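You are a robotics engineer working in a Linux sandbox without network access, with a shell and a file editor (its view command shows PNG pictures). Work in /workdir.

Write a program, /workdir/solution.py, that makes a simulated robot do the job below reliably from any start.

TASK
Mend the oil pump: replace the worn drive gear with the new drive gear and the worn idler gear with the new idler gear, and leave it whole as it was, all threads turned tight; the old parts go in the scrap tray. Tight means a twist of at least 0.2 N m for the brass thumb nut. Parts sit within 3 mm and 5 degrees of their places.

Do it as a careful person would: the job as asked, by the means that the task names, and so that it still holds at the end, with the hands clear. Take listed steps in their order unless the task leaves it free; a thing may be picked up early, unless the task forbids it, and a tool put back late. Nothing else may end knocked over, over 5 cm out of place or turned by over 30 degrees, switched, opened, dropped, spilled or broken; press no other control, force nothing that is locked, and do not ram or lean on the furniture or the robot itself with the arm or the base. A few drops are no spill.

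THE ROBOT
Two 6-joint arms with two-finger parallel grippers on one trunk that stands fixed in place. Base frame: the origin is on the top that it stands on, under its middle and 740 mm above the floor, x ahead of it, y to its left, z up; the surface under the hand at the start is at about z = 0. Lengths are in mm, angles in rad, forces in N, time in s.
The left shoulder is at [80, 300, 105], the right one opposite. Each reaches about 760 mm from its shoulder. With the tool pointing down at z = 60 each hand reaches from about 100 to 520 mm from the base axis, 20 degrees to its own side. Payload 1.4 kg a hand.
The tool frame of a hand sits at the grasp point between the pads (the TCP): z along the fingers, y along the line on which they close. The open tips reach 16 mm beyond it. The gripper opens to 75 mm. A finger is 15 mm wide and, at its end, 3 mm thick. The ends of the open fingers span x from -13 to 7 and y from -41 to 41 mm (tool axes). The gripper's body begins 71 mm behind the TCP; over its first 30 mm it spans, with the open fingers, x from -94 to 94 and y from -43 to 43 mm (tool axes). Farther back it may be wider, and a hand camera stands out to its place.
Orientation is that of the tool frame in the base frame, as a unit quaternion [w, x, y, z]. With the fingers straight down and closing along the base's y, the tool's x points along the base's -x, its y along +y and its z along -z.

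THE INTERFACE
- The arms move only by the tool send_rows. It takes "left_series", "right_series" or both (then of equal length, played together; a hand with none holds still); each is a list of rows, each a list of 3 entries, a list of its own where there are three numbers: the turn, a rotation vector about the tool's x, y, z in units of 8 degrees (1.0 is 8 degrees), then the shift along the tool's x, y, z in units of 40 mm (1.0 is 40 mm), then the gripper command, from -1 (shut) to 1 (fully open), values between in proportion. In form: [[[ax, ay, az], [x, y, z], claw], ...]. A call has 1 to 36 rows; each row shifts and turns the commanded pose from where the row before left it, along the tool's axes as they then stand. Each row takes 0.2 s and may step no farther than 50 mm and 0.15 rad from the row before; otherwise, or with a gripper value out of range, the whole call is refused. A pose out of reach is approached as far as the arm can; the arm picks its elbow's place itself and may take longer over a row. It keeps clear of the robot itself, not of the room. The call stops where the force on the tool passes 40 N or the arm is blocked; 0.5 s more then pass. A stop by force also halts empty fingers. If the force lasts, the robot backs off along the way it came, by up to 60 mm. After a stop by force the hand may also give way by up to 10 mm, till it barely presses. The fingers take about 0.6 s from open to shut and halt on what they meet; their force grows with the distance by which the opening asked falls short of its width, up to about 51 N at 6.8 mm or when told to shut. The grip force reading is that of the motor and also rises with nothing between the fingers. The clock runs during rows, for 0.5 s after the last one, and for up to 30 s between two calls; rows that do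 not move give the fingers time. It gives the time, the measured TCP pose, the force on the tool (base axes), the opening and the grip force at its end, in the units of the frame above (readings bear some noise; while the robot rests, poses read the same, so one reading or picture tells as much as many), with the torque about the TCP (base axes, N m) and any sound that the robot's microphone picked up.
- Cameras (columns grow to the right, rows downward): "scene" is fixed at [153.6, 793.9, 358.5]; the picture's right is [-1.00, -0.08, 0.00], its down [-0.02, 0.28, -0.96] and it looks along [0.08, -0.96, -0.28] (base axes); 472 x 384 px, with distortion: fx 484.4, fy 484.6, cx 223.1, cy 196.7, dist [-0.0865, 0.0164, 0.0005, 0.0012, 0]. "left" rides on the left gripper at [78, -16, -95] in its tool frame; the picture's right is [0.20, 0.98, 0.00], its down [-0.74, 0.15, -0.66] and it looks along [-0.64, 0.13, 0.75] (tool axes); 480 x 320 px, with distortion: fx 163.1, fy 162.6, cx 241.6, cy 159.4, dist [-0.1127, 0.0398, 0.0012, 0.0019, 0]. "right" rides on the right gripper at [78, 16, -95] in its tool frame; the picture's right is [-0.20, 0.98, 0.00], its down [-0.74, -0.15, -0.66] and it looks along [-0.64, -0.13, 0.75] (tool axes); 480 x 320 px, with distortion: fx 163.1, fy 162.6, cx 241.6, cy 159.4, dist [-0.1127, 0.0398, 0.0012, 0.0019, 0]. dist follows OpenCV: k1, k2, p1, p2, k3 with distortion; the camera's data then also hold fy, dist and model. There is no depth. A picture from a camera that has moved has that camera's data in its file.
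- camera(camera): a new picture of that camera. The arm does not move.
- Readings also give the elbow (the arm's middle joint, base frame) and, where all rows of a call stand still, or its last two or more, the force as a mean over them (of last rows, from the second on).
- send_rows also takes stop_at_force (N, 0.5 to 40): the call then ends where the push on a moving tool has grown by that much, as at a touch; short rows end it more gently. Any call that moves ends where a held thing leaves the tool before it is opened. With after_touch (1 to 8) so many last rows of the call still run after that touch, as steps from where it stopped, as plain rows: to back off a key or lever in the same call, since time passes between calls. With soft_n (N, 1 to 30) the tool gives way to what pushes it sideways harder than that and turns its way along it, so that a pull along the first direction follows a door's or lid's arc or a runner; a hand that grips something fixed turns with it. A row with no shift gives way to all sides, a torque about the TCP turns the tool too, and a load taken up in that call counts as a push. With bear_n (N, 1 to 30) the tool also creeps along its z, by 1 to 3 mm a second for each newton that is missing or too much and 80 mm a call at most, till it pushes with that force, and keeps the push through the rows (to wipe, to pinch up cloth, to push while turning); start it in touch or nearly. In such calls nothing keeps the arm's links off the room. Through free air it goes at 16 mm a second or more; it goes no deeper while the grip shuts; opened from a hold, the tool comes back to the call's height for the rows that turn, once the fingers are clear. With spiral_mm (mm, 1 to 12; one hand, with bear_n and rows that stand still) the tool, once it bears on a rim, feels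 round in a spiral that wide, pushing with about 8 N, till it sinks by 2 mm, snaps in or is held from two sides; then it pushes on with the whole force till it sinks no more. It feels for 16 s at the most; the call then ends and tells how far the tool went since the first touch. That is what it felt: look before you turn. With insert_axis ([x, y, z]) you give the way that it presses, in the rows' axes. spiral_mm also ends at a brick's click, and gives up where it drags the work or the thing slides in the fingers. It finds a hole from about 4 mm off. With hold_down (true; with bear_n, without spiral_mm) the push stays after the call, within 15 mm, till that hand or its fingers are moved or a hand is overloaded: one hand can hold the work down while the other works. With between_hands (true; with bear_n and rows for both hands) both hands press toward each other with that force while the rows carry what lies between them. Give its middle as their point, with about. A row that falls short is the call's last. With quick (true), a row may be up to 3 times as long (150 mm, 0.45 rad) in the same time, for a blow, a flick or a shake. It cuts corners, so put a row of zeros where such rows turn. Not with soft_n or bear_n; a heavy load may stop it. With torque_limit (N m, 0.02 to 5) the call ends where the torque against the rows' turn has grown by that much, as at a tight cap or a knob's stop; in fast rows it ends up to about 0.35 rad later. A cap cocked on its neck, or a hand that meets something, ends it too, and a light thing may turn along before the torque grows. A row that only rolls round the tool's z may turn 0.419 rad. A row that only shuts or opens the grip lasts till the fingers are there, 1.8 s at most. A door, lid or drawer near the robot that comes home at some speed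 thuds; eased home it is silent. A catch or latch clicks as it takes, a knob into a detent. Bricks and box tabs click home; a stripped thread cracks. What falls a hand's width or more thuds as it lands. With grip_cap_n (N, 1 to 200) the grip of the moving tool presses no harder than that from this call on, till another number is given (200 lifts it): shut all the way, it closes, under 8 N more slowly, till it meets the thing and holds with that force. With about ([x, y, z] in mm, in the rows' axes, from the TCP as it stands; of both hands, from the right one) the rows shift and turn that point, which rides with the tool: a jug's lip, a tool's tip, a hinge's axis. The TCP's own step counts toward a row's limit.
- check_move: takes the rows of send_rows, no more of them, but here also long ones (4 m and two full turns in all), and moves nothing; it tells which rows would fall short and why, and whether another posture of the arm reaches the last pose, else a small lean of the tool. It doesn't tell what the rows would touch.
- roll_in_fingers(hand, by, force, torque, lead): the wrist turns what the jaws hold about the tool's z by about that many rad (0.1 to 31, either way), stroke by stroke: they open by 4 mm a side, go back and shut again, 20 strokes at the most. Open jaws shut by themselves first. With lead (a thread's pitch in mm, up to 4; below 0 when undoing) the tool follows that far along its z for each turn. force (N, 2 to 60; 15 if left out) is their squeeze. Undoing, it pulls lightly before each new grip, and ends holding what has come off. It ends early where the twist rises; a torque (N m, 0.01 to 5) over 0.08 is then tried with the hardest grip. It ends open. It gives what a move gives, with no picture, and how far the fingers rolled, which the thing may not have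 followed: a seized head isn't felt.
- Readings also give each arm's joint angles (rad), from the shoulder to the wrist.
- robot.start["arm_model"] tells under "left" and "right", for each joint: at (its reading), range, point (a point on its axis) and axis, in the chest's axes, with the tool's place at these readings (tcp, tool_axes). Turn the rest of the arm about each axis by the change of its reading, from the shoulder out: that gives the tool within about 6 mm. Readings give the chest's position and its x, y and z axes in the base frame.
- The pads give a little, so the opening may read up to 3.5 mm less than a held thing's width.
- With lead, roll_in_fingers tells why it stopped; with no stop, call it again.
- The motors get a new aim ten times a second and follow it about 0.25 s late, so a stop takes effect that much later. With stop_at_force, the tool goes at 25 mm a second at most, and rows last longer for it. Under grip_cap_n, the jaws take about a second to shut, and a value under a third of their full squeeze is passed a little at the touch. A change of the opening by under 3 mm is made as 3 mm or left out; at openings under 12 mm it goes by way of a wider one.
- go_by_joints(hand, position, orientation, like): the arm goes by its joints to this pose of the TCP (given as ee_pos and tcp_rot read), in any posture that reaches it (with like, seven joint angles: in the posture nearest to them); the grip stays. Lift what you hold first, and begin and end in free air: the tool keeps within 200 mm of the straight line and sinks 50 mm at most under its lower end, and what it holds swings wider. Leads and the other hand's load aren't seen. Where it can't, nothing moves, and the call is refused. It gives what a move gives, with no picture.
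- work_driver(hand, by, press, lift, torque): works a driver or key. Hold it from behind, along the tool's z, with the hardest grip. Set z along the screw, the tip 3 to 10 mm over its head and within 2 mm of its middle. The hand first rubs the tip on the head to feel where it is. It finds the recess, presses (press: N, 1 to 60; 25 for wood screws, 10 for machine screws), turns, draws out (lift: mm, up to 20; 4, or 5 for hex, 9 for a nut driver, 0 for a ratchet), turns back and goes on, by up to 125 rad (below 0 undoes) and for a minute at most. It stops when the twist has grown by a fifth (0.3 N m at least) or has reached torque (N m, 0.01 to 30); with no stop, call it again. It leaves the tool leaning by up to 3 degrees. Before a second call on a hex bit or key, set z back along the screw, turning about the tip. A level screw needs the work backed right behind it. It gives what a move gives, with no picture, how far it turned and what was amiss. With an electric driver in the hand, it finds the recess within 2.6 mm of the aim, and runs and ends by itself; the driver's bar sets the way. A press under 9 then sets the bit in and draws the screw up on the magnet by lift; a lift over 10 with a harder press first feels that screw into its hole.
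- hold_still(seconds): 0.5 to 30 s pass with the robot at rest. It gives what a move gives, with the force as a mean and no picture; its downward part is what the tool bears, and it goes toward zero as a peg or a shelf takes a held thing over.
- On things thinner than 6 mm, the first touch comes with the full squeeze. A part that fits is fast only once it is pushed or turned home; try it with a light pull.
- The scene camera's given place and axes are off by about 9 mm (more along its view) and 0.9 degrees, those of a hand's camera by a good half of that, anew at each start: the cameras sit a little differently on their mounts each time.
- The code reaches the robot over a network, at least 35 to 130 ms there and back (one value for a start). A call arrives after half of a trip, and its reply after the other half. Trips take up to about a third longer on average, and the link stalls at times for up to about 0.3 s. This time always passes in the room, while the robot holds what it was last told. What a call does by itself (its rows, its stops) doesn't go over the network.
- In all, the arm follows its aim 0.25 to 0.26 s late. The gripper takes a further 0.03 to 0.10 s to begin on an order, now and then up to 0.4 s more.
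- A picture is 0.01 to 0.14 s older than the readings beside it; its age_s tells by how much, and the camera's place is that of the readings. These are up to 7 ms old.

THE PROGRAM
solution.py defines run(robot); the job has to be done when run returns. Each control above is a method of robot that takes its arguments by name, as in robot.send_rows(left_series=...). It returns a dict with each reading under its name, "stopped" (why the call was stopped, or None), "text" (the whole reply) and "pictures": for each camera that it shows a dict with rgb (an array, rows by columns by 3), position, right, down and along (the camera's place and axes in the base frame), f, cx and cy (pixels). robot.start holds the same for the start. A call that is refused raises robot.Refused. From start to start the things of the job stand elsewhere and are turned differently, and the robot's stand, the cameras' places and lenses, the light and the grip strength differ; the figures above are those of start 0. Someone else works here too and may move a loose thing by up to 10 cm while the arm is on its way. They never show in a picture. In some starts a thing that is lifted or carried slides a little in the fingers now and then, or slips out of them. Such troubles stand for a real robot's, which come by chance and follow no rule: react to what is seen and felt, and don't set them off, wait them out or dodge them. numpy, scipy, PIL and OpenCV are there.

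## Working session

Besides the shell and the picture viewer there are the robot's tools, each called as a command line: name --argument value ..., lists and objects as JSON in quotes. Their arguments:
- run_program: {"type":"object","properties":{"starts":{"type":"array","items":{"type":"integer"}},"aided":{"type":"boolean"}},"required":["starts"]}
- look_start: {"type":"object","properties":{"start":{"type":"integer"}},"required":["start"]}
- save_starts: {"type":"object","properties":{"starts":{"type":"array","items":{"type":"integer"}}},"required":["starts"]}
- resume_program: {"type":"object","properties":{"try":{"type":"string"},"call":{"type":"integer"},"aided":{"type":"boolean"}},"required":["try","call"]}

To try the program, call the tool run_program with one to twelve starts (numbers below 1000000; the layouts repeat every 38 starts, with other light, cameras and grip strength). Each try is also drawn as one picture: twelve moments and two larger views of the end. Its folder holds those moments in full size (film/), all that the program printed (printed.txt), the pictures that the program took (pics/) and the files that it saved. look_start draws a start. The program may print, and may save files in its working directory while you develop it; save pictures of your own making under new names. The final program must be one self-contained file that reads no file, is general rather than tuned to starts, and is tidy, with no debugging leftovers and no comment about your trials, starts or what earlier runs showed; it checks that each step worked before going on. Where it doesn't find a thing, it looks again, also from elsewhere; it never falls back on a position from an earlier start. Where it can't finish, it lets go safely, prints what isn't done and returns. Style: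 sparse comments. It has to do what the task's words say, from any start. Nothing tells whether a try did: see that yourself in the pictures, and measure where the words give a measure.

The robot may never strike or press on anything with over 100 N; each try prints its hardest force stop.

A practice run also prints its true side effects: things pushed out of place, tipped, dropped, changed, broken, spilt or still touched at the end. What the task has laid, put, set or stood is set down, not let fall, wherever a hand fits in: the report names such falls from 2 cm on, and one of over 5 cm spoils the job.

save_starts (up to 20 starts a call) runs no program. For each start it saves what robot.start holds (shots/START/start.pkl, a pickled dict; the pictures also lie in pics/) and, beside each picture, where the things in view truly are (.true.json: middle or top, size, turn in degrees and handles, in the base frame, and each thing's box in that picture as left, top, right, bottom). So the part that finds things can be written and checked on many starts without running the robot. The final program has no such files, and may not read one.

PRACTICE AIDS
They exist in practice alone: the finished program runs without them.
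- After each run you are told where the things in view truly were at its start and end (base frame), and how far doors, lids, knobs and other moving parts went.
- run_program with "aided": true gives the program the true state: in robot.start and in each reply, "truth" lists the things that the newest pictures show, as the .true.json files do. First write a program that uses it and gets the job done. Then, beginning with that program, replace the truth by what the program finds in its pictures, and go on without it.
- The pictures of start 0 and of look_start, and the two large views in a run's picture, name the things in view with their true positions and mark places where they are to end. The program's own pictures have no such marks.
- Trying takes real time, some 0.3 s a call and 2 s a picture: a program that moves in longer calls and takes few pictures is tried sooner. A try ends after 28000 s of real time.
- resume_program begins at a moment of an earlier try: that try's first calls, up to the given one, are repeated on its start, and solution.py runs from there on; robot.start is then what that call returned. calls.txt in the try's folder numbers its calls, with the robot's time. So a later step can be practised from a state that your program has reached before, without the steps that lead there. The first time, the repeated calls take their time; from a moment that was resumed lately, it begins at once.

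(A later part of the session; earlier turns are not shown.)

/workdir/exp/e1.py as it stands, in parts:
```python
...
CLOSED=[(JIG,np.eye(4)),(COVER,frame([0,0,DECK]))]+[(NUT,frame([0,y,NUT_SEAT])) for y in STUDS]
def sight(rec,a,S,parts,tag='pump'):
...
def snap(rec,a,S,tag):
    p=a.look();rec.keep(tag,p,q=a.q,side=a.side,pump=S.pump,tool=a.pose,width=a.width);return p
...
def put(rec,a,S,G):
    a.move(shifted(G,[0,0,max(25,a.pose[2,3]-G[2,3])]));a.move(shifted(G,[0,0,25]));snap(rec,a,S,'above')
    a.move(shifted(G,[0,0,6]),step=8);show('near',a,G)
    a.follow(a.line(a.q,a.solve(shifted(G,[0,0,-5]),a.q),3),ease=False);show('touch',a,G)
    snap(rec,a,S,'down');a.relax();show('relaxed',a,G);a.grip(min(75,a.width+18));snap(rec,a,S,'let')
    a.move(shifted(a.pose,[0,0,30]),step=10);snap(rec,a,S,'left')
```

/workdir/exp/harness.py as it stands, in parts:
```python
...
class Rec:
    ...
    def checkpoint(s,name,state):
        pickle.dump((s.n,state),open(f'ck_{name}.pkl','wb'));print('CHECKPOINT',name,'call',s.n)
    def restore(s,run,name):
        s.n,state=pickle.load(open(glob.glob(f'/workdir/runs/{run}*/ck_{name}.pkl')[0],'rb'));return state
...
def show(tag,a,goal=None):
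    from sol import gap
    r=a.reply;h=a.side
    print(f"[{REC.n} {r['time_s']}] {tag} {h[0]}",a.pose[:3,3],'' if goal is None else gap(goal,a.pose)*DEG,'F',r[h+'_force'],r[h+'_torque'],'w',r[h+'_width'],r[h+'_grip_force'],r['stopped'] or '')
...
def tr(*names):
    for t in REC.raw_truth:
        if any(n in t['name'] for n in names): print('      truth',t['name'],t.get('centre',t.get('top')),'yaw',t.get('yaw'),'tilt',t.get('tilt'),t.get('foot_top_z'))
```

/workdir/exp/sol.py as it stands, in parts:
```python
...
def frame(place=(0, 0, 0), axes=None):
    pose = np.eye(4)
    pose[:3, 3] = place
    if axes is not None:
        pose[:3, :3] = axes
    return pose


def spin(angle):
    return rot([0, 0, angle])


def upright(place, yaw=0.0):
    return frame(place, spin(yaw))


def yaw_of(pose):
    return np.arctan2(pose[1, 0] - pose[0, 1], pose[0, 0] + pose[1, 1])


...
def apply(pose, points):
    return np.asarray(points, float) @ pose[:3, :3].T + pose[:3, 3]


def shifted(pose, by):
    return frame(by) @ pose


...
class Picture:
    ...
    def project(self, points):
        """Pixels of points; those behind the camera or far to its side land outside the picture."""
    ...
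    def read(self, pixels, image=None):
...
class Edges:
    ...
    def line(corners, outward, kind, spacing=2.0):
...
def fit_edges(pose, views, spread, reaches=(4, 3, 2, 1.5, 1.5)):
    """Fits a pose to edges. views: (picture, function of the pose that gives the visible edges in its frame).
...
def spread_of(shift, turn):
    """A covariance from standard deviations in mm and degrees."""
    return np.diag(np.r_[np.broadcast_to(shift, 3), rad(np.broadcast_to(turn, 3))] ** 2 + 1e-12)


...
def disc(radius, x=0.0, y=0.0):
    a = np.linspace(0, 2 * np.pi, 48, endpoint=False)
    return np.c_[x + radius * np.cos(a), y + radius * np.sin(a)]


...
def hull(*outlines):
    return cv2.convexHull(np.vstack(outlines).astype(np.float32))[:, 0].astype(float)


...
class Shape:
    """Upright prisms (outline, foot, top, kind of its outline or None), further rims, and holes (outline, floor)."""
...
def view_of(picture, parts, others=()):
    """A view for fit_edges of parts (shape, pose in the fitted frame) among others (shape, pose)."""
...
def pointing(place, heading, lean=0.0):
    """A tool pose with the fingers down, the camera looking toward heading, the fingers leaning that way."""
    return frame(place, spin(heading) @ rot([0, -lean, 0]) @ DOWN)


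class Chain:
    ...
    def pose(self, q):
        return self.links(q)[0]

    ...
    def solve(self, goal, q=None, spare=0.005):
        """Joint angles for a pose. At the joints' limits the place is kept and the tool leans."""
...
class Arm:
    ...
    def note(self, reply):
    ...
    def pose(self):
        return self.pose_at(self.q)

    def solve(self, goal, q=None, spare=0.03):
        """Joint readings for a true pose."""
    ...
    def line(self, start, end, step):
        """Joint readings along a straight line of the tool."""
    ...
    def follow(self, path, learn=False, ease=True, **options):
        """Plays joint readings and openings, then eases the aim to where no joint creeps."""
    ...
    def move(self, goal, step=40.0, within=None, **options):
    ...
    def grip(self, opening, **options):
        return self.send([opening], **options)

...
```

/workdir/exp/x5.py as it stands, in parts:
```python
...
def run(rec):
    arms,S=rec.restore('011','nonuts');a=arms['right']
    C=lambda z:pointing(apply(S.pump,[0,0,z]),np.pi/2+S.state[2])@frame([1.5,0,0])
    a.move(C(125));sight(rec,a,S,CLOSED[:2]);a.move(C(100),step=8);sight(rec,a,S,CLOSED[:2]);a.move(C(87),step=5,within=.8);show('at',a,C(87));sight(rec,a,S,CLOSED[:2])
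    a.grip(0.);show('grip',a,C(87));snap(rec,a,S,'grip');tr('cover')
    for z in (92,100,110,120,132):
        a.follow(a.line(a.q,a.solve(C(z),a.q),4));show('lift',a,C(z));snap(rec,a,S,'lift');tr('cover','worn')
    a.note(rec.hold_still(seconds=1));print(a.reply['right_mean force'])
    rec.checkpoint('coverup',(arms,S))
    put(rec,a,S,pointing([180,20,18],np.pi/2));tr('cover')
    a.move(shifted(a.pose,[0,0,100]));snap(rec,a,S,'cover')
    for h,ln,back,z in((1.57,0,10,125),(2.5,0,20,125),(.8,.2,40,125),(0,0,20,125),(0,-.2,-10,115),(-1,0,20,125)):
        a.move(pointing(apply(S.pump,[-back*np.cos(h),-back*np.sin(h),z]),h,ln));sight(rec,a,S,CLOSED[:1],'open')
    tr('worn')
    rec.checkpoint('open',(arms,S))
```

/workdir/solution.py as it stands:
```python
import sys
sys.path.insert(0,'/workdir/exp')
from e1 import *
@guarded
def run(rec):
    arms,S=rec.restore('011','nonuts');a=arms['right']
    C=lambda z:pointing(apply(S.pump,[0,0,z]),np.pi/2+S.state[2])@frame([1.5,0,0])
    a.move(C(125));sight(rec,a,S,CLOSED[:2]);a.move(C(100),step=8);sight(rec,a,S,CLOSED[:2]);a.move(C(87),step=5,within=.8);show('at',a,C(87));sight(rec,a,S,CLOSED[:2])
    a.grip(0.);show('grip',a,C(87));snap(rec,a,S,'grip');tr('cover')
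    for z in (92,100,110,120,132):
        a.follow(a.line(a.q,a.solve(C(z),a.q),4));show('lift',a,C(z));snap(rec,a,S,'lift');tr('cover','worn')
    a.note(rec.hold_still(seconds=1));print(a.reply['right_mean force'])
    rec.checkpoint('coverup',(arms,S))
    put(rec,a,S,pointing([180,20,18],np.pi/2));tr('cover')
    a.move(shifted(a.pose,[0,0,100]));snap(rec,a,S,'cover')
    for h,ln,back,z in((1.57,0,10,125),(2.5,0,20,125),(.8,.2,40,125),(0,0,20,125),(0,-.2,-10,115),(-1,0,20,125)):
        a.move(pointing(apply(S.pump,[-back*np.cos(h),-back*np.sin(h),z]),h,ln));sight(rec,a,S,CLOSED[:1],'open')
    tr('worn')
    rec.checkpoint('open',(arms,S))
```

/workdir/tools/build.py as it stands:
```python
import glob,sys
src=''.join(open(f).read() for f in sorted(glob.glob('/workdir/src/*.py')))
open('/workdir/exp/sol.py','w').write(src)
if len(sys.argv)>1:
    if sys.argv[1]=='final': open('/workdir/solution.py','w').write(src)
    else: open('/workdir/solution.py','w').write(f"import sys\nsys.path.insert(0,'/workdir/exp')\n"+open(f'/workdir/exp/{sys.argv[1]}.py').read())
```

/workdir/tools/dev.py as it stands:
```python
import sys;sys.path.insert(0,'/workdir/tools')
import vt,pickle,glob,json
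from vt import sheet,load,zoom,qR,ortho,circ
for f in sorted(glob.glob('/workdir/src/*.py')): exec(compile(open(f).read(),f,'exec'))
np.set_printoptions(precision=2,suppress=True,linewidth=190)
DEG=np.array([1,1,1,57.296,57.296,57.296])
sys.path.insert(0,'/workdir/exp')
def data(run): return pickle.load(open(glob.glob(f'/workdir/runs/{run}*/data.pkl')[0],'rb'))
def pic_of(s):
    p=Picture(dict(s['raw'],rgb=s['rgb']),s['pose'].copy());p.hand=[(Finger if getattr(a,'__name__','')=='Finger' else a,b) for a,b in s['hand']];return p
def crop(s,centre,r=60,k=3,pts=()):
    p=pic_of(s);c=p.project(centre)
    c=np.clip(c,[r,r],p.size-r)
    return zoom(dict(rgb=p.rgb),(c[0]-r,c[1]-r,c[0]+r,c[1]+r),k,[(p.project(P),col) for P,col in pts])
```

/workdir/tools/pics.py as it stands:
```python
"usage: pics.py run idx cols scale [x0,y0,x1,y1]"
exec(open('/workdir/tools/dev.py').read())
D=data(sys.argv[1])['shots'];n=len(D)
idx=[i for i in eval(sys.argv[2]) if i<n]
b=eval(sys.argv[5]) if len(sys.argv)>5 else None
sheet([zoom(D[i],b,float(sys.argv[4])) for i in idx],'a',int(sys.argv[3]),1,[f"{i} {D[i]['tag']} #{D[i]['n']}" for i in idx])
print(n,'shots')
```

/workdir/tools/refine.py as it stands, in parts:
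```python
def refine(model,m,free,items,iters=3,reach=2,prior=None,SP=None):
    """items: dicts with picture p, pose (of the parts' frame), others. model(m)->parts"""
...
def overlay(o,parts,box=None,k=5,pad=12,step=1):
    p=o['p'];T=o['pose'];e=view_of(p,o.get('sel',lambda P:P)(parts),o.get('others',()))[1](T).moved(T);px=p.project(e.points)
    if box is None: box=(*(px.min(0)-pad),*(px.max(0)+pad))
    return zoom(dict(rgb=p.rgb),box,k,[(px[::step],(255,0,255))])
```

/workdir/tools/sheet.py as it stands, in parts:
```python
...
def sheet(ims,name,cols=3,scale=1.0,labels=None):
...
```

View /workdir/view/a.png

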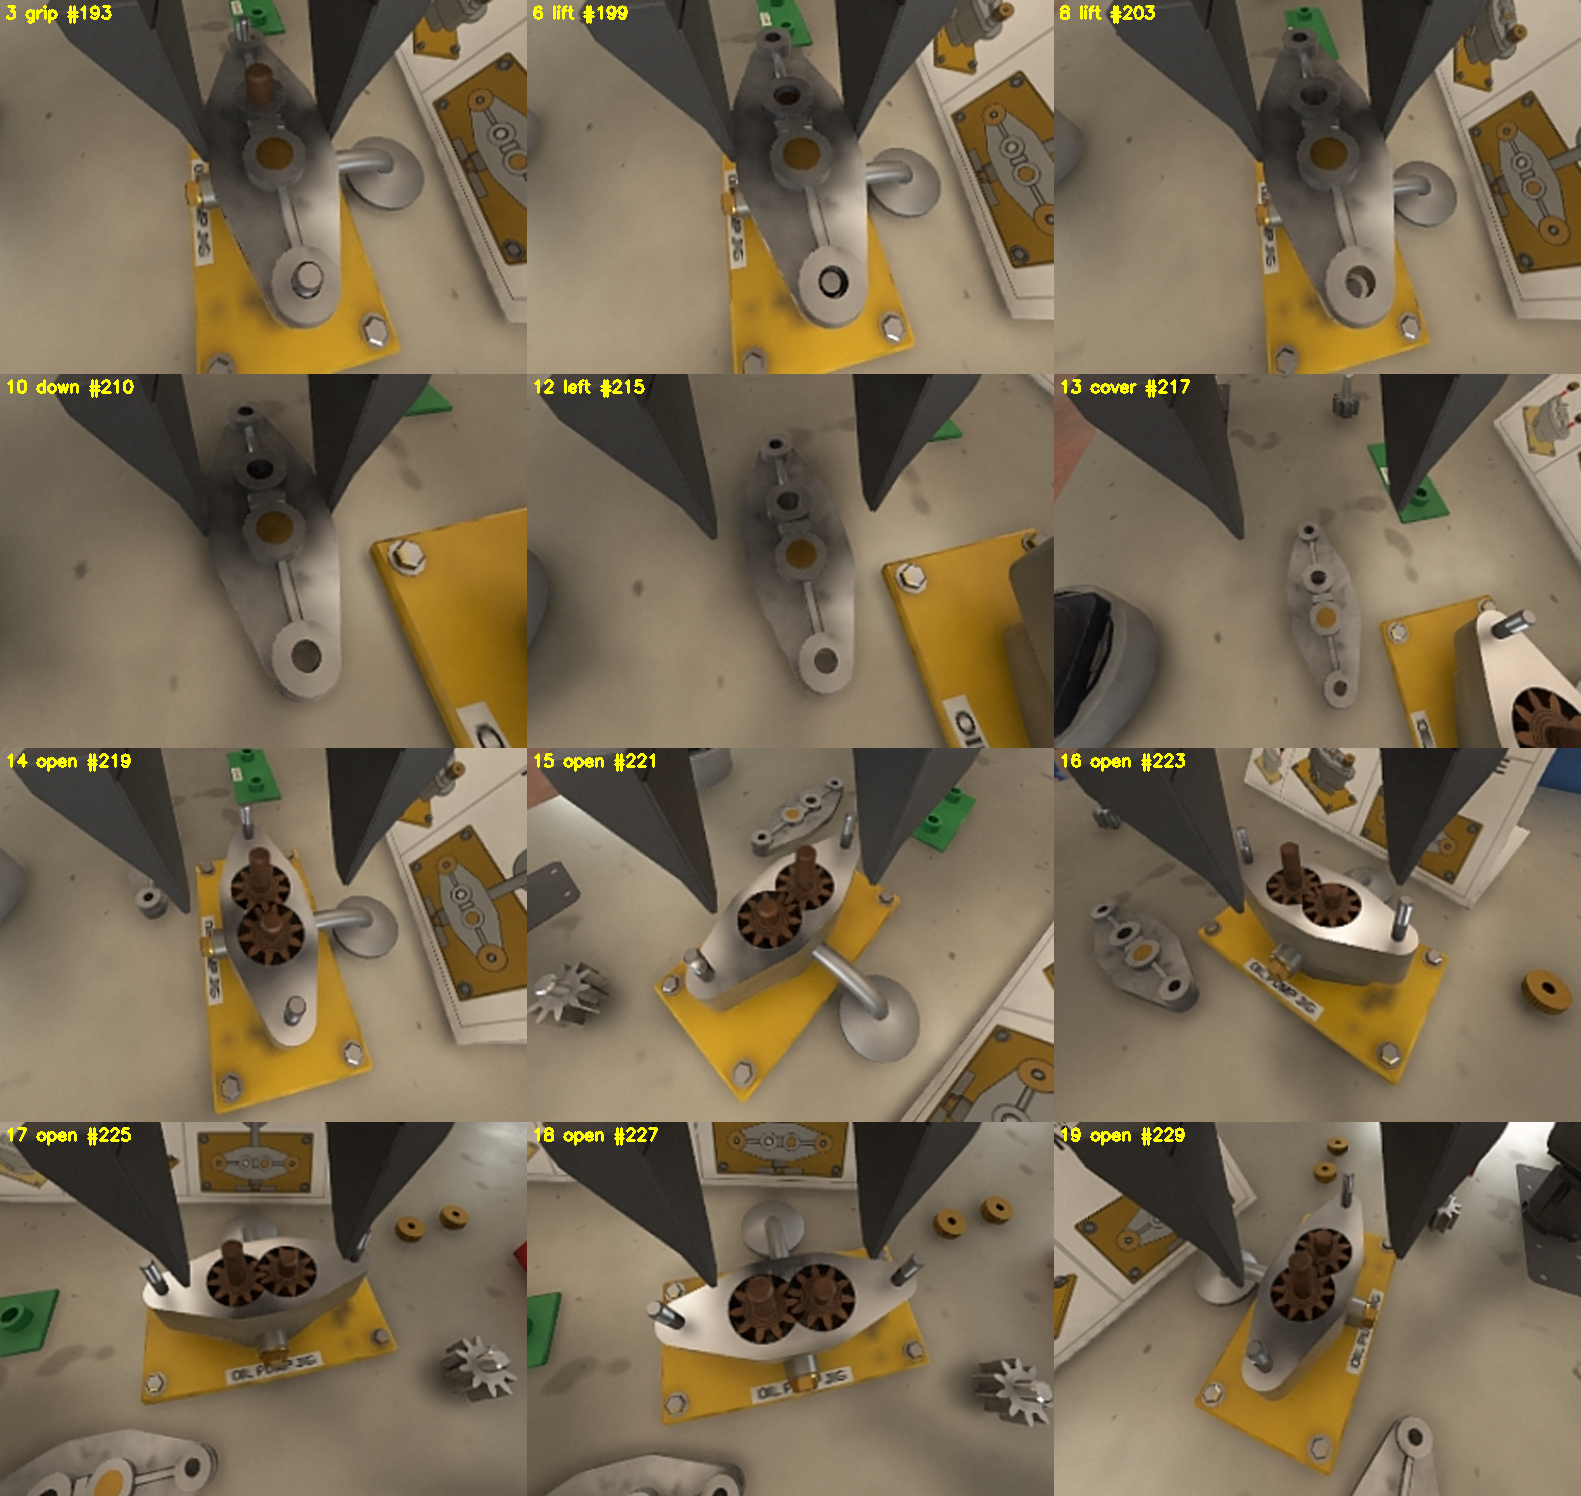

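```bash
cd /workdir && cat > exp/x6.py <<'EOF'
from e1 import *
@guarded
def run(rec):
    arms,S=rec.restore('012','open');a=arms['right'];J=CLOSED[:1]
    for name,y,h,zg,at in (('drive',16,.3,88,[235,-424]),('idler',-16,.3,87.5,[175,-424])):
        C=lambda z:pointing(apply(S.pump,[0,y,z]),h)@frame([0,0,0])
        a.move(C(125));a.grip(35.);sight(rec,a,S,J);a.move(C(zg),step=6,within=1);show('at',a,C(zg));sight(rec,a,S,J)
        a.grip(0.);show('grip',a,C(zg));snap(rec,a,S,'grip');tr('worn '+name)
        for z in (96,110,135):
            a.follow(a.line(a.q,a.solve(C(z),a.q),4));show('lift',a,C(z));snap(rec,a,S,'lift');tr('worn')
        a.note(rec.hold_still(seconds=1));print(a.reply['right_mean force'])
        a.move(shifted(C(140),[-50,-40,0]));
        put(rec,a,S,pointing([*at,zg-35+4],-.5));tr('worn')
        a.move(shifted(a.pose,[0,0,55]));snap(rec,a,S,'tray');a.move(pointing([220,-200,150],0))
    a.grip(75.)
    for h,ln,back,z in((1.57,0,10,125),(2.5,0,20,125),(.8,.2,40,125),(0,0,20,125),(0,-.2,-10,115),(0.5,-.1,-30,115),(-1,0,20,125)):
        a.move(pointing(apply(S.pump,[-back*np.cos(h),-back*np.sin(h),z]),h,ln));sight(rec,a,S,J,'empty')
    g=np.array([192,-234,0.]);a.move(pointing([190,-200,130],0))
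    for h,ln,back,z in((0,0,0,80),(0.8,0,-20,75),(-1,0,30,70),(0,.3,40,60),(0,.6,50,40),(0,0,0,130)):
        a.move(pointing(g+[-back*np.cos(h),-back*np.sin(h),z],h,ln));snap(rec,a,S,'idler')
    rec.checkpoint('empty',(arms,S))
EOF
python3 tools/build.py x6
```

```text
(no output)
```

resume_program --try "012_start0" --call 229 --aided true

```text
start 0: the program ran to its end; ended at 485 s after 94 calls; force stops 0; side effects: none; picture: runs/013_start0/film.png
truly, at the start (base frame, mm): new drive gear middle [261.0, 268.0, 34.0], turned -5.0 degrees; new idler gear middle [192.0, -234.0, 25.0], turned -59.0 degrees; pump cover middle [270.0, -100.0, 79.0], turned -90.0 degrees; brass thumb nut middle [270.0, -38.0, 95.0], turned -90.0 degrees; brass thumb nut middle [270.0, -162.0, 95.0], turned -90.0 degrees; worn drive gear middle [270.0, -84.0, 69.0], turned -90.0 degrees; scrap tray middle [203.0, -424.0, 15.0], turned -101.0 degrees; leaflet middle [521.0, -12.0, 133.0], turned -102.0 degrees
truly, at the end (base frame, mm): new drive gear middle [261.0, 268.0, 34.0], turned -5.0 degrees; new idler gear middle [192.0, -234.0, 25.0], turned -59.0 degrees; pump cover middle [180.0, 20.0, 9.0], turned -90.0 degrees; brass thumb nut middle [331.0, -320.0, 8.0], turned -91.0 degrees; brass thumb nut middle [326.0, -261.0, 8.0], turned -48.0 degrees; worn drive gear middle [233.0, -421.0, 38.0], turned -136.0 degrees; worn idler gear middle [174.0, -421.0, 29.0], turned -117.0 degrees; scrap tray top [203.0, -424.0, 4.0], turned -101.0 degrees; scrap tray middle [203.0, -424.0, 15.0], turned -101.0 degrees; exhaust valve box middle [10.0, -500.0, 14.0], turned -96.0 degrees; leaflet middle [521.0, -12.0, 133.0], turned -102.0 degrees
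 pump [-0.5   0.32 -0.23 -0.08  0.06  0.04] exp [0.75 0.7  0.54 0.14 0.15 0.15] 0.96 249
[272 418.0] grip r [ 271.46 -115.72   88.67] [-0.03  0.43  1.17  0.17 -0.11 -0.34] F [-0.2, 0.1, -0.1] [0.0, 0.02, 0.02] w 10.9 51.0 
      truth worn idler gear [270.0, -116.0, 60.0] yaw -72.0 tilt 0 [35.0, 84.0]
[274 419.4] lift r [ 271.11 -116.     95.  ] [-0.39  0.16 -1.    0.01  0.1   0.38] F [-0.7, -1.4, -2.3] [0.02, -0.02, 0.02] w 10.9 50.9 
      truth worn drive gear [233.0, -421.0, 38.0] yaw -136.0 tilt 0 [4.0, 72.0]
      truth worn idler gear [270.0, -116.0, 66.0] yaw -72.0 tilt 0 [41.0, 90.0]
[276 421.3] lift r [ 271.   -116.7   106.43] [-0.5  -0.54 -3.57 -0.2   0.42 -0.45] F [0.0, -0.2, -1.4] [0.03, -0.04, -0.01] w 10.9 51.2 
      truth worn drive gear [233.0, -421.0, 38.0] yaw -136.0 tilt 0 [4.0, 72.0]
      truth worn idler gear [269.0, -116.0, 77.0] yaw -72.0 tilt 1 [52.0, 102.0]
[278 424.0] lift r [ 271.34 -117.42  131.96] [-0.16 -1.27 -3.04 -0.3   0.52  0.18] F [-0.4, 0.2, -1.7] [-0.03, 0.01, -0.02] w 10.9 51.4 
      truth worn drive gear [233.0, -421.0, 38.0] yaw -136.0 tilt 0 [4.0, 72.0]
      truth worn idler gear [269.0, -117.0, 103.0] yaw -71.0 tilt 1 [78.0, 128.0]
[0.12, 0.1, -1.55]
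[285 433.3] near r [ 175.08 -423.71   61.13] [ 0.08  0.29  4.63  0.33  0.45 -0.44] F [-0.3, -0.6, -1.7] [-0.03, 0.03, 0.02] w 10.9 51.2 
[286 434.7] touch r [ 174.3  -424.69   57.34] [-0.7  -0.69  0.84  0.22  0.31  0.05] F [1.4, -0.8, 11.2] [-0.02, -0.01, -0.04] w 10.9 50.5 
[288 435.6] relaxed r [ 174.35 -424.54   57.98] [-0.65 -0.54  1.48  0.2   0.24  0.02] F [0.4, -0.4, 3.6] [-0.06, 0.0, 0.02] w 10.9 50.7 
      truth worn drive gear [233.0, -421.0, 38.0] yaw -136.0 tilt 0 [4.0, 72.0]
      truth worn idler gear [174.0, -421.0, 29.0] yaw -117.0 tilt 0 [4.0, 53.0]
   sight empty [ 0.29  0.05  0.58  0.08  0.08 -0.05] exp [1.11 1.16 0.72 0.19 0.19 0.21] 0.88 310
   sight empty [-0.37  0.38 -0.17  0.13 -0.04  0.23] exp [1.1  1.16 0.74 0.2  0.19 0.2 ] 0.91 235
   sight empty [ 0.12  0.76  0.67  0.05  0.12 -0.15] exp [1.17 1.16 0.84 0.19 0.2  0.21] 0.9 278
   sight empty [-0.18 -0.53 -0.76  0.05  0.06  0.03] exp [1.13 1.08 0.72 0.18 0.2  0.2 ] 0.94 262
   sight empty [-2.47 -0.48  0.34  0.08  0.15  0.17] exp [0.96 0.87 0.66 0.17 0.18 0.18] 0.88 305
   sight empty [ 0.48  0.15 -0.63  0.19 -0.06  0.12] exp [0.95 0.93 0.64 0.16 0.18 0.18] 0.89 324
   sight empty [-0.77  0.14  0.19  0.03  0.09  0.12] exp [1.22 1.14 0.77 0.2  0.21 0.21] 0.87 270
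CHECKPOINT empty call 323
```

```bash
cd /workdir; cut -c1-200 runs/013_start0/printed.txt; python3 tools/pics.py 013 "[2,5,7,10,13,16,22,23,26,27,30,32,33,31]" 4 1.3 "(90,0,400,220)"
```

```text
   sight pump [-0.18  0.6  -0.68  0.17 -0.03  0.06] exp [1.16 1.13 0.72 0.19 0.2  0.21] 0.86 288
[237 380.9] at r [270.71 -83.88  87.96] [-0.86  0.22 -0.04 -0.05  0.04  0.26] F [-0.1, -0.2, -0.9] [0.01, -0.03, 0.0] w 35.6 0.1 
   sight pump [-0.98 -0.06 -0.28  0.03  0.07  0.04] exp [0.75 0.74 0.57 0.15 0.15 0.16] 0.93 251
[239 381.9] grip r [271.2  -84.05  87.75] [-0.36  0.06 -0.25 -0.14 -0.02  0.19] F [-0.3, 0.0, 0.1] [0.01, 0.01, -0.02] w 11.1 51.5 
      truth worn drive gear [270.0, -84.0, 69.0] yaw -90.0 tilt 0 [35.0, 103.0]
[241 383.6] lift r [270.89 -83.48  95.29] [-0.67  0.63 -0.71 -0.24  0.1  -0.61] F [2.4, 1.2, -1.1] [0.02, -0.02, 0.03] w 11.1 51.0 
      truth worn drive gear [270.0, -84.0, 76.0] yaw -91.0 tilt 1 [42.0, 111.0]
      truth worn idler gear [270.0, -116.0, 60.0] yaw -72.0 tilt 0 [35.0, 84.0]
[243 385.5] lift r [271.71 -83.88 109.69] [ 0.15  0.23 -0.31 -0.26  0.13  0.48] F [0.1, 1.4, -0.8] [0.02, 0.03, 0.0] w 11.1 50.9 
      truth worn drive gear [270.0, -84.0, 91.0] yaw -90.0 tilt 1 [57.0, 125.0]
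      truth worn idler gear [270.0, -116.0, 60.0] yaw -72.0 tilt 0 [35.0, 84.0]
[245 388.0] lift r [271.82 -83.29 134.29] [ 0.26  0.82 -0.71 -0.22  0.08 -0.94] F [1.4, 0.5, -1.3] [0.01, 0.0, -0.02] w 11.1 50.8 
      truth worn drive gear [270.0, -83.0, 115.0] yaw -91.0 tilt 1 [81.0, 150.0]
      truth worn idler gear [270.0, -116.0, 60.0] yaw -72.0 tilt 0 [35.0, 84.0]
[0.83, 0.78, -0.82]
[252 397.6] near r [ 234.16 -423.67   62.13] [-0.84  0.33  5.13  0.19  0.42  0.09] F [0.0, -0.7, -2.1] [0.01, -0.02, 0.01] w 11.1 51.0 
[253 399.0] touch r [ 233.89 -424.     55.98] [-1.11  0.   -1.02  0.17  0.12 -0.02] F [-0.2, -0.9, 6.2] [-0.06, 0.01, -0.04] w 11.1 51.1 
[255 399.9] relaxed r [ 233.31 -423.59   56.32] [-1.69  0.41 -0.68  0.24  0.27 -0.08] F [-1.0, 0.2, 2.0] [-0.07, 0.0, -0.02] w 11.1 51.3 
      truth worn drive gear [233.0, -421.0, 38.0] yaw -136.0 tilt 0 [4.0, 72.0]
   sight pump [ 0.08 -0.95 -0.32 -0.09  0.11  0.1 ] exp [0.79 0.73 0.52 0.14 0.15 0.15] 0.86 293
[270 416.9] at r [ 271.13 -115.28   88.65] [-0.36  0.89  1.15  0.31 -0.04 -0.26] F [-0.1, -1.2, 0.3] [-0.02, -0.01, 0.0] w 35.0 0.0 
   sight pump [-0.5   0.32 -0.23 -0.08  0.06  0.04] exp [0.75 0.7  0.54 0.14 0.15 0.15] 0.96 249
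[272 418.0] grip r [ 271.46 -115.72   88.67] [-0.03  0.43  1.17  0.17 -0.11 -0.34] F [-0.2, 0.1, -0.1] [0.0, 0.02, 0.02] w 10.9 51.0 
      truth worn idler gear [270.0, -116.0, 60.0] yaw -72.0 tilt 0 [35.0, 84.0]
[274 419.4] lift r [ 271.11 -116.     95.  ] [-0.39  0.16 -1.    0.01  0.1   0.38] F [-0.7, -1.4, -2.3] [0.02, -0.02, 0.02] w 10.9 50.9 
      truth worn drive gear [233.0, -421.0, 38.0] yaw -136.0 tilt 0 [4.0, 72.0]
      truth worn idler gear [270.0, -116.0, 66.0] yaw -72.0 tilt 0 [41.0, 90.0]
[276 421.3] lift r [ 271.   -116.7   106.43] [-0.5  -0.54 -3.57 -0.2   0.42 -0.45] F [0.0, -0.2, -1.4] [0.03, -0.04, -0.01] w 10.9 51.2 
      truth worn drive gear [233.0, -421.0, 38.0] yaw -136.0 tilt 0 [4.0, 72.0]
      truth worn idler gear [269.0, -116.0, 77.0] yaw -72.0 tilt 1 [52.0, 102.0]
[278 424.0] lift r [ 271.34 -117.42  131.96] [-0.16 -1.27 -3.04 -0.3   0.52  0.18] F [-0.4, 0.2, -1.7] [-0.03, 0.01, -0.02] w 10.9 51.4 
      truth worn drive gear [233.0, -421.0, 38.0] yaw -136.0 tilt 0 [4.0, 72.0]
      truth worn idler gear [269.0, -117.0, 103.0] yaw -71.0 tilt 1 [78.0, 128.0]
[0.12, 0.1, -1.55]
[285 433.3] near r [ 175.08 -423.71   61.13] [ 0.08  0.29  4.63  0.33  0.45 -0.44] F [-0.3, -0.6, -1.7] [-0.03, 0.03, 0.02] w 10.9 51.2 
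[286 434.7] touch r [ 174.3  -424.69   57.34] [-0.7  -0.69  0.84  0.22  0.31  0.05] F [1.4, -0.8, 11.2] [-0.02, -0.01, -0.04] w 10.9 50.5 
[288 435.6] relaxed r [ 174.35 -424.54   57.98] [-0.65 -0.54  1.48  0.2   0.24  0.02] F [0.4, -0.4, 3.6] [-0.06, 0.0, 0.02] w 10.9 50.7 
      truth worn drive gear [233.0, -421.0, 38.0] yaw -136.0 tilt 0 [4.0, 72.0]
      truth worn idler gear [174.0, -421.0, 29.0] yaw -117.0 tilt 0 [4.0, 53.0]
   sight empty [ 0.29  0.05  0.58  0.08  0.08 -0.05] exp [1.11 1.16 0.72 0.19 0.19 0.21] 0.88 310
   sight empty [-0.37  0.38 -0.17  0.13 -0.04  0.23] exp [1.1  1.16 0.74 0.2  0.19 0.2 ] 0.91 235
   sight empty [ 0.12  0.76  0.67  0.05  0.12 -0.15] exp [1.17 1.16 0.84 0.19 0.2  0.21] 0.9 278
   sight empty [-0.18 -0.53 -0.76  0.05  0.06  0.03] exp [1.13 1.08 0.72 0.18 0.2  0.2 ] 0.94 262
   sight empty [-2.47 -0.48  0.34  0.08  0.15  0.17] exp [0.96 0.87 0.66 0.17 0.18 0.18] 0.88 305
   sight empty [ 0.48  0.15 -0.63  0.19 -0.06  0.12] exp [0.95 0.93 0.64 0.16 0.18 0.18] 0.89 324
   sight empty [-0.77  0.14  0.19  0.03  0.09  0.12] exp [1.22 1.14 0.77 0.2  0.21 0.21] 0.87 270
CHECKPOINT empty call 323
35 shots
```

View /workdir/view/a.png

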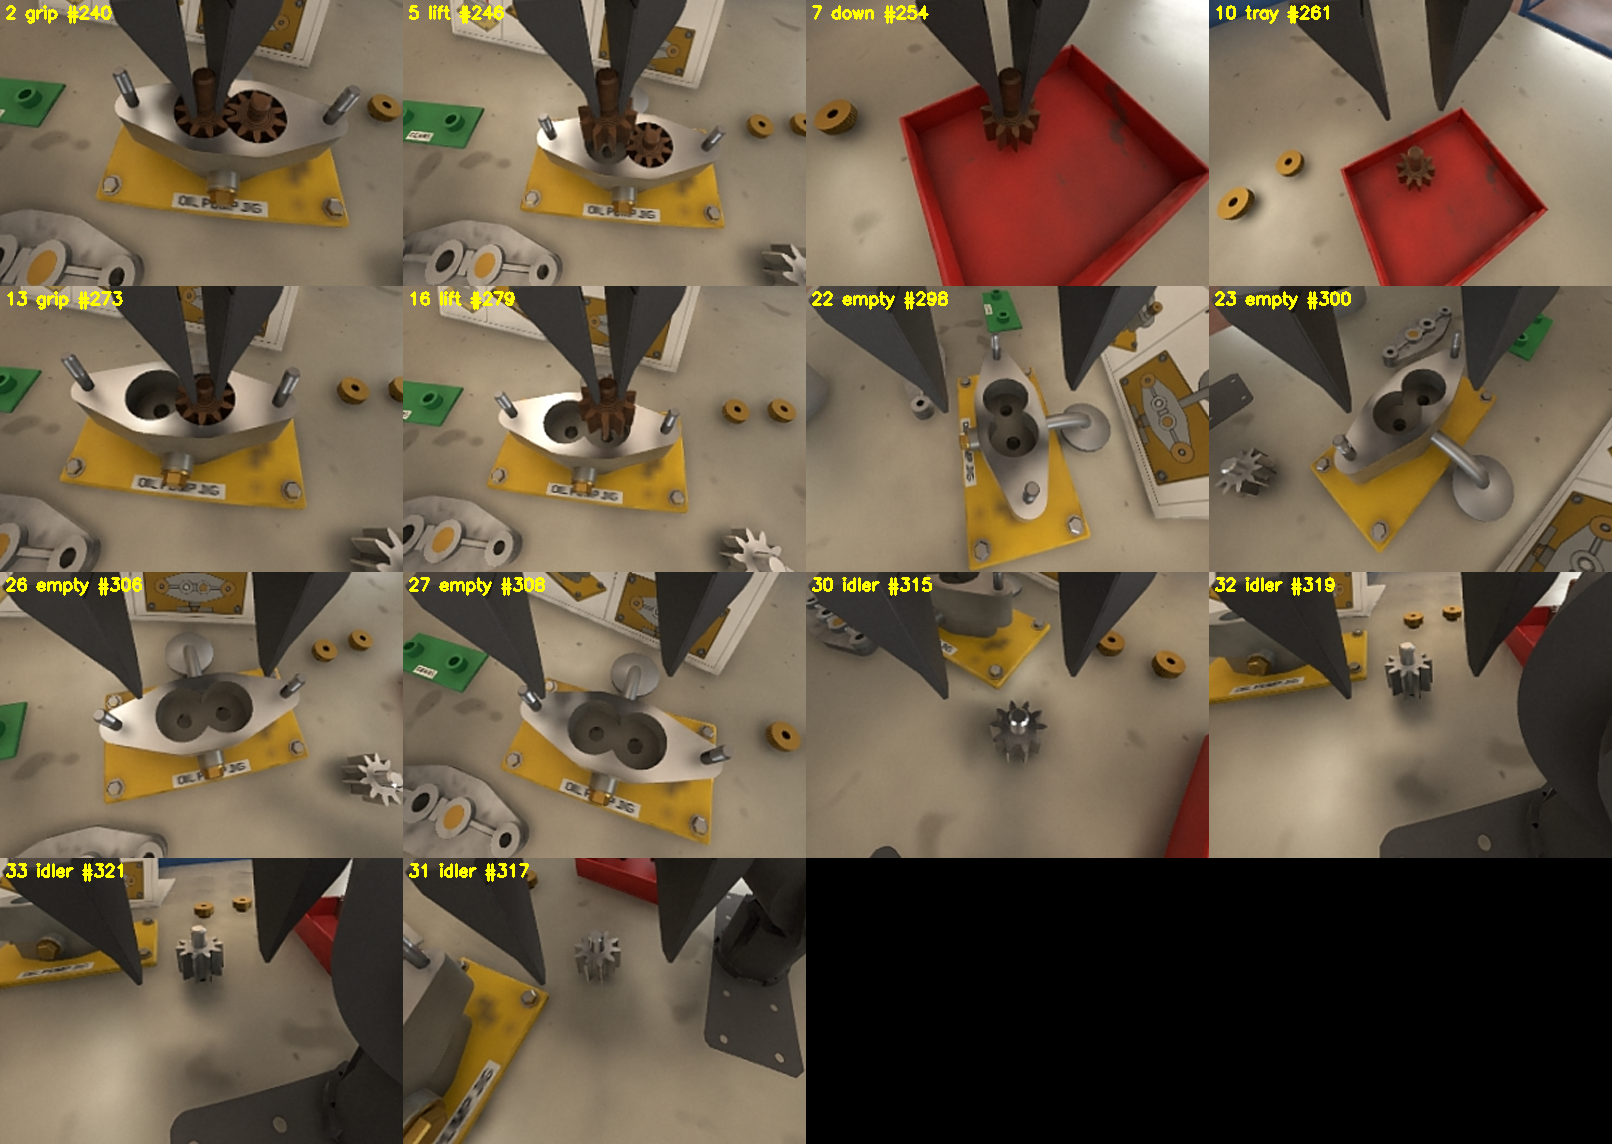

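```bash
cd /workdir && cat > /tmp/t.py <<'EOF'
exec(open('/workdir/tools/dev.py').read())
D=data('013')['shots'];E=data('012')['shots']
def orth(s,c,z,r,k=8):
    p=pic_of(s);g=np.arange(r,-r,-1/k);X,Y=np.meshgrid(g,g,indexing='ij')
    uv=p.project(np.stack([X+c[0],Y+c[1],0*X+z],-1)).astype(np.float32)
    o=cv2.remap(p.rgb,uv[...,0],uv[...,1],cv2.INTER_CUBIC)
    o=np.clip((o/255.)**.7*280,0,255).astype(np.uint8)
    for x in range(-(r//10)*10,r+1,10):
        for y in range(-(r//10)*10,r+1,10): cv2.drawMarker(o,(int((r-y)*k),int((r-x)*k)),(0,255,255),0,5,1)
    return o
ims=[orth(E[18],E[18]['pump'][:3,3],68.5,40,6),orth(D[26],D[26]['pump'][:3,3],69,40,6),orth(D[27],D[27]['pump'][:3,3],45,40,6)]
ims+=[crop(D[i],[192,-234,25],30,8) for i in(29,30,31,32,33,34)]
sheet(ims,'a',3)
EOF
python3 /tmp/t.py
```

```text
(no output)
```

View /workdir/view/a.png

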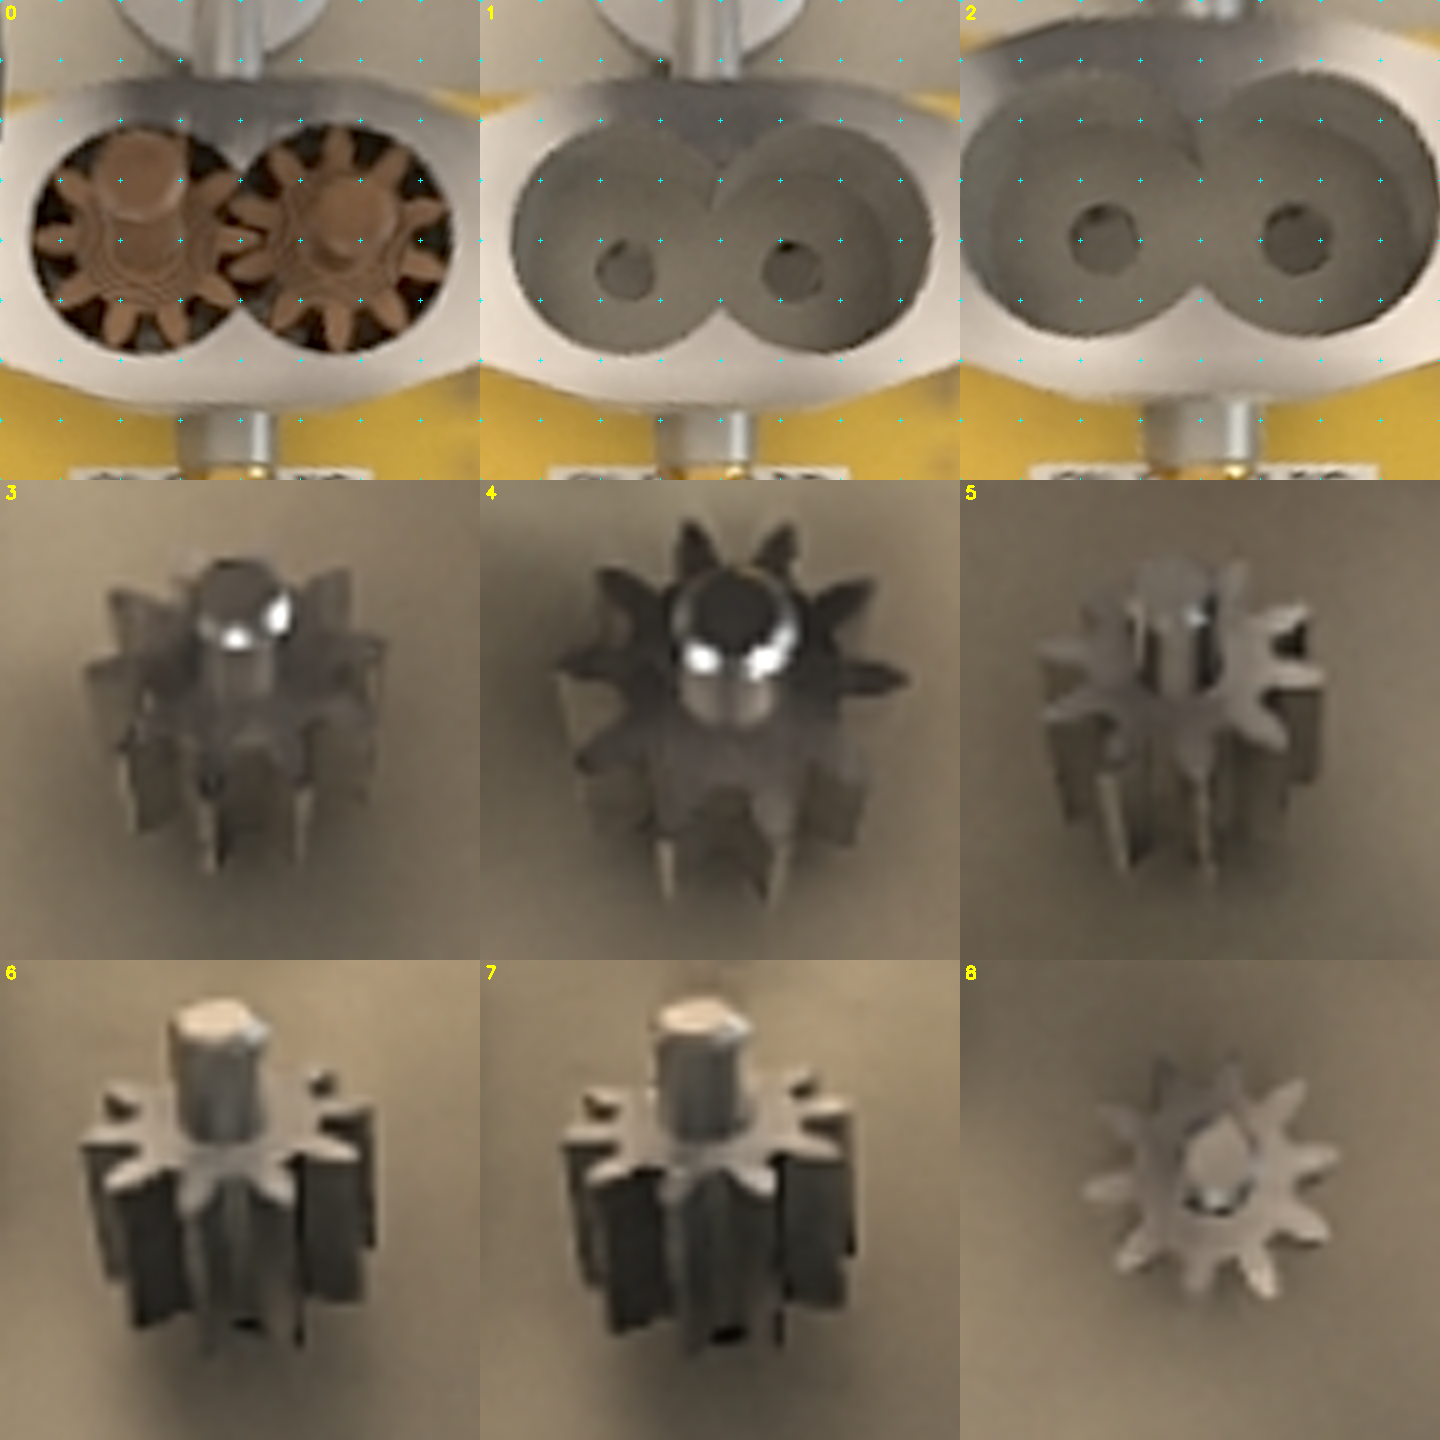

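```bash
cd /workdir && cat > /tmp/gm.py <<'EOF'
exec(open('/workdir/tools/dev.py').read());exec(open('tools/refine.py').read())
D=data('013')['shots'];E=data('012')['shots'];F=data('011')['shots']
def teeth(m):
    side=np.array([[m['r0'],m['w0']],[15.5,m['w1']],[m['r2'],m['w2']]])
    tooth=np.vstack([side*[1,-1],side[::-1]])
    return np.vstack([tooth@spin(k*np.pi/5)[:2,:2].T for k in range(10)])
def gear(m,top):
    return Shape([(teeth(m),m['g0'],m['g1'],ANY),(disc(m['sr']),0,top,None)],spacing=1.2)
def pocket(m):
    r=m['pr'];parts=[]
    for y in(16,-16):
        e=rim(disc(r,0,y),69,ANY,1.5);parts.append(e[e.points[:,1]*y>8])
    return parts
def housing(m):
    body=hull(*(disc(m['R'], 0, y) for y in BORES.values()), *(disc(m['r'], 0, y) for y in STUDS))
    return Shape([(body,40,m['deck'],None)]+[(disc(m['st'],0,y),69,m['sz'],None) for y in STUDS],[rim(body,m['deck'])]+pocket(m)+[rim(disc(m['hr'],0,y),m['fz'],ANY,1) for y in(16,-16)]*m['empty']+[rim(disc(m['st2'],0,y),m['sz'],ANY,1) for y in STUDS],[(disc(m['pr'],0,y),m['fz']) for y in(16,-16)])
JIG2=Shape([p for p in JIG.prisms if p[0] is not BODY]+[(BODY,8,44,None)],JIG.rims,spacing=2.5)
m=dict(r0=11.7,w0=2.5,w1=2.1,r2=18.9,w2=.8,g0=10,g1=33.7,sr=5.5,pr=19.4,R=27,r=11.9,deck=69,st=4,st2=3.2,sz=96,hr=5.8,fz=45,empty=1)
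items=[dict(p=pic_of(s),pose=s['pump']) for s in D if s['tag']=='empty']
mod=lambda m:[(JIG2,np.eye(4)),(housing(m),np.eye(4))]
m=refine(mod,m,['pr','R','r','deck','st2','sz','hr','fz'],items,4,2)
o1=[overlay(items[i],mod(m),k=4,pad=2) for i in(0,4)]
m['empty']=0
items=[dict(p=pic_of(s),pose=s['pump']) for s in E if s['tag']=='open']
mod=lambda m:[(JIG2,np.eye(4)),(housing(m),np.eye(4)),(gear(m,68),upright([0,16,35],rad(-90))),(gear(m,49),upright([0,-16,35],rad(-72)))]
m=refine(mod,m,['pr','r0','w0','w1','r2','w2','g1','st2','sz'],items,4,2)
o1+=[overlay(items[i],mod(m),k=4,pad=2) for i in(0,4)]
sheet(o1,'a',2)
items=[dict(p=pic_of(s),pose=upright([192,-234,0],rad(-59)),SP=spread_of([4,4,1],[.3,.3,3])) for s in D if s['tag']=='idler']
mod=lambda m:[(gear(m,49),np.eye(4))]
for o in items:
    f=fit_edges(o['pose'],[view_of(o['p'],mod(m))],o['SP'],(5,4,3,2,1.5,1.5));o['pose']=f.pose;print(f.pose[:3,3],np.degrees(yaw_of(f.pose)),f.support)
m=refine(mod,m,['r0','w0','w1','r2','w2','g0'],items,4,2)
sheet([overlay(o,mod(m),k=8,pad=6) for o in items],'b',3)
EOF
python3 /tmp/gm.py
```

```text
0 0.322 support 0.895 {'pr': 19.19, 'R': 27.06, 'r': 12.07, 'deck': 69.01, 'st2': 3.21, 'sz': 96.2, 'hr': 5.82, 'fz': 44.97}
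1 0.307 support 0.898 {'pr': 19.16, 'R': 27.06, 'r': 12.08, 'deck': 69.0, 'st2': 3.23, 'sz': 96.43, 'hr': 5.83, 'fz': 44.95}
2 0.303 support 0.898 {'pr': 19.16, 'R': 27.06, 'r': 12.08, 'deck': 69.0, 'st2': 3.27, 'sz': 96.66, 'hr': 5.83, 'fz': 44.94}
3 0.307 support 0.897 {'pr': 19.16, 'R': 27.06, 'r': 12.08, 'deck': 68.99, 'st2': 3.32, 'sz': 96.87, 'hr': 5.83, 'fz': 44.94}
sd {'pr': 0.05, 'R': 0.07, 'r': 0.08, 'deck': 0.15, 'st2': 0.12, 'sz': 0.25, 'hr': 0.06, 'fz': 0.22}
0 0.376 support 0.858 {'pr': 19.05, 'r0': 12.0, 'w0': 2.58, 'w1': 2.09, 'r2': 18.97, 'w2': 0.69, 'g1': 33.69, 'st2': 3.3, 'sz': 97.01}
1 0.358 support 0.862 {'pr': 19.03, 'r0': 12.11, 'w0': 2.62, 'w1': 2.09, 'r2': 19.05, 'w2': 0.59, 'g1': 33.7, 'st2': 3.25, 'sz': 97.08}
2 0.355 support 0.864 {'pr': 19.02, 'r0': 12.15, 'w0': 2.65, 'w1': 2.09, 'r2': 19.09, 'w2': 0.55, 'g1': 33.71, 'st2': 3.17, 'sz': 97.09}
3 0.356 support 0.862 {'pr': 19.02, 'r0': 12.17, 'w0': 2.63, 'w1': 2.1, 'r2': 19.1, 'w2': 0.53, 'g1': 33.7, 'st2': 3.06, 'sz': 97.04}
sd {'pr': 0.05, 'r0': 0.1, 'w0': 0.09, 'w1': 0.06, 'r2': 0.08, 'w2': 0.1, 'g1': 0.11, 'st2': 0.13, 'sz': 0.25}
[ 194.6  -235.83   -0.31] -58.820288779555376 0.6456419995496903
[ 194.27 -234.79   -0.86] -58.84370039973232 0.7285356877266236
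[ 193.86 -235.6    -0.32] -58.582535106362656 0.8431354868836171
[ 195.45 -234.87   -0.22] -58.89649586215078 0.8497123511653419
[ 196.24 -234.58    0.14] -59.095928678340286 0.8170299722302344
[ 193.17 -236.38   -0.43] -58.23911825549759 0.704004686083314
0 0.38 support 0.774 {'r0': 12.07, 'w0': 2.52, 'w1': 2.0, 'r2': 18.77, 'w2': 0.75, 'g0': 10.04}
1 0.367 support 0.788 {'r0': 12.07, 'w0': 2.43, 'w1': 1.98, 'r2': 18.68, 'w2': 0.79, 'g0': 10.07}
2 0.361 support 0.791 {'r0': 12.06, 'w0': 2.39, 'w1': 1.97, 'r2': 18.62, 'w2': 0.82, 'g0': 10.11}
3 0.359 support 0.792 {'r0': 12.06, 'w0': 2.36, 'w1': 1.96, 'r2': 18.58, 'w2': 0.84, 'g0': 10.14}
sd {'r0': 0.14, 'w0': 0.14, 'w1': 0.09, 'r2': 0.1, 'w2': 0.11, 'g0': 0.25}
```

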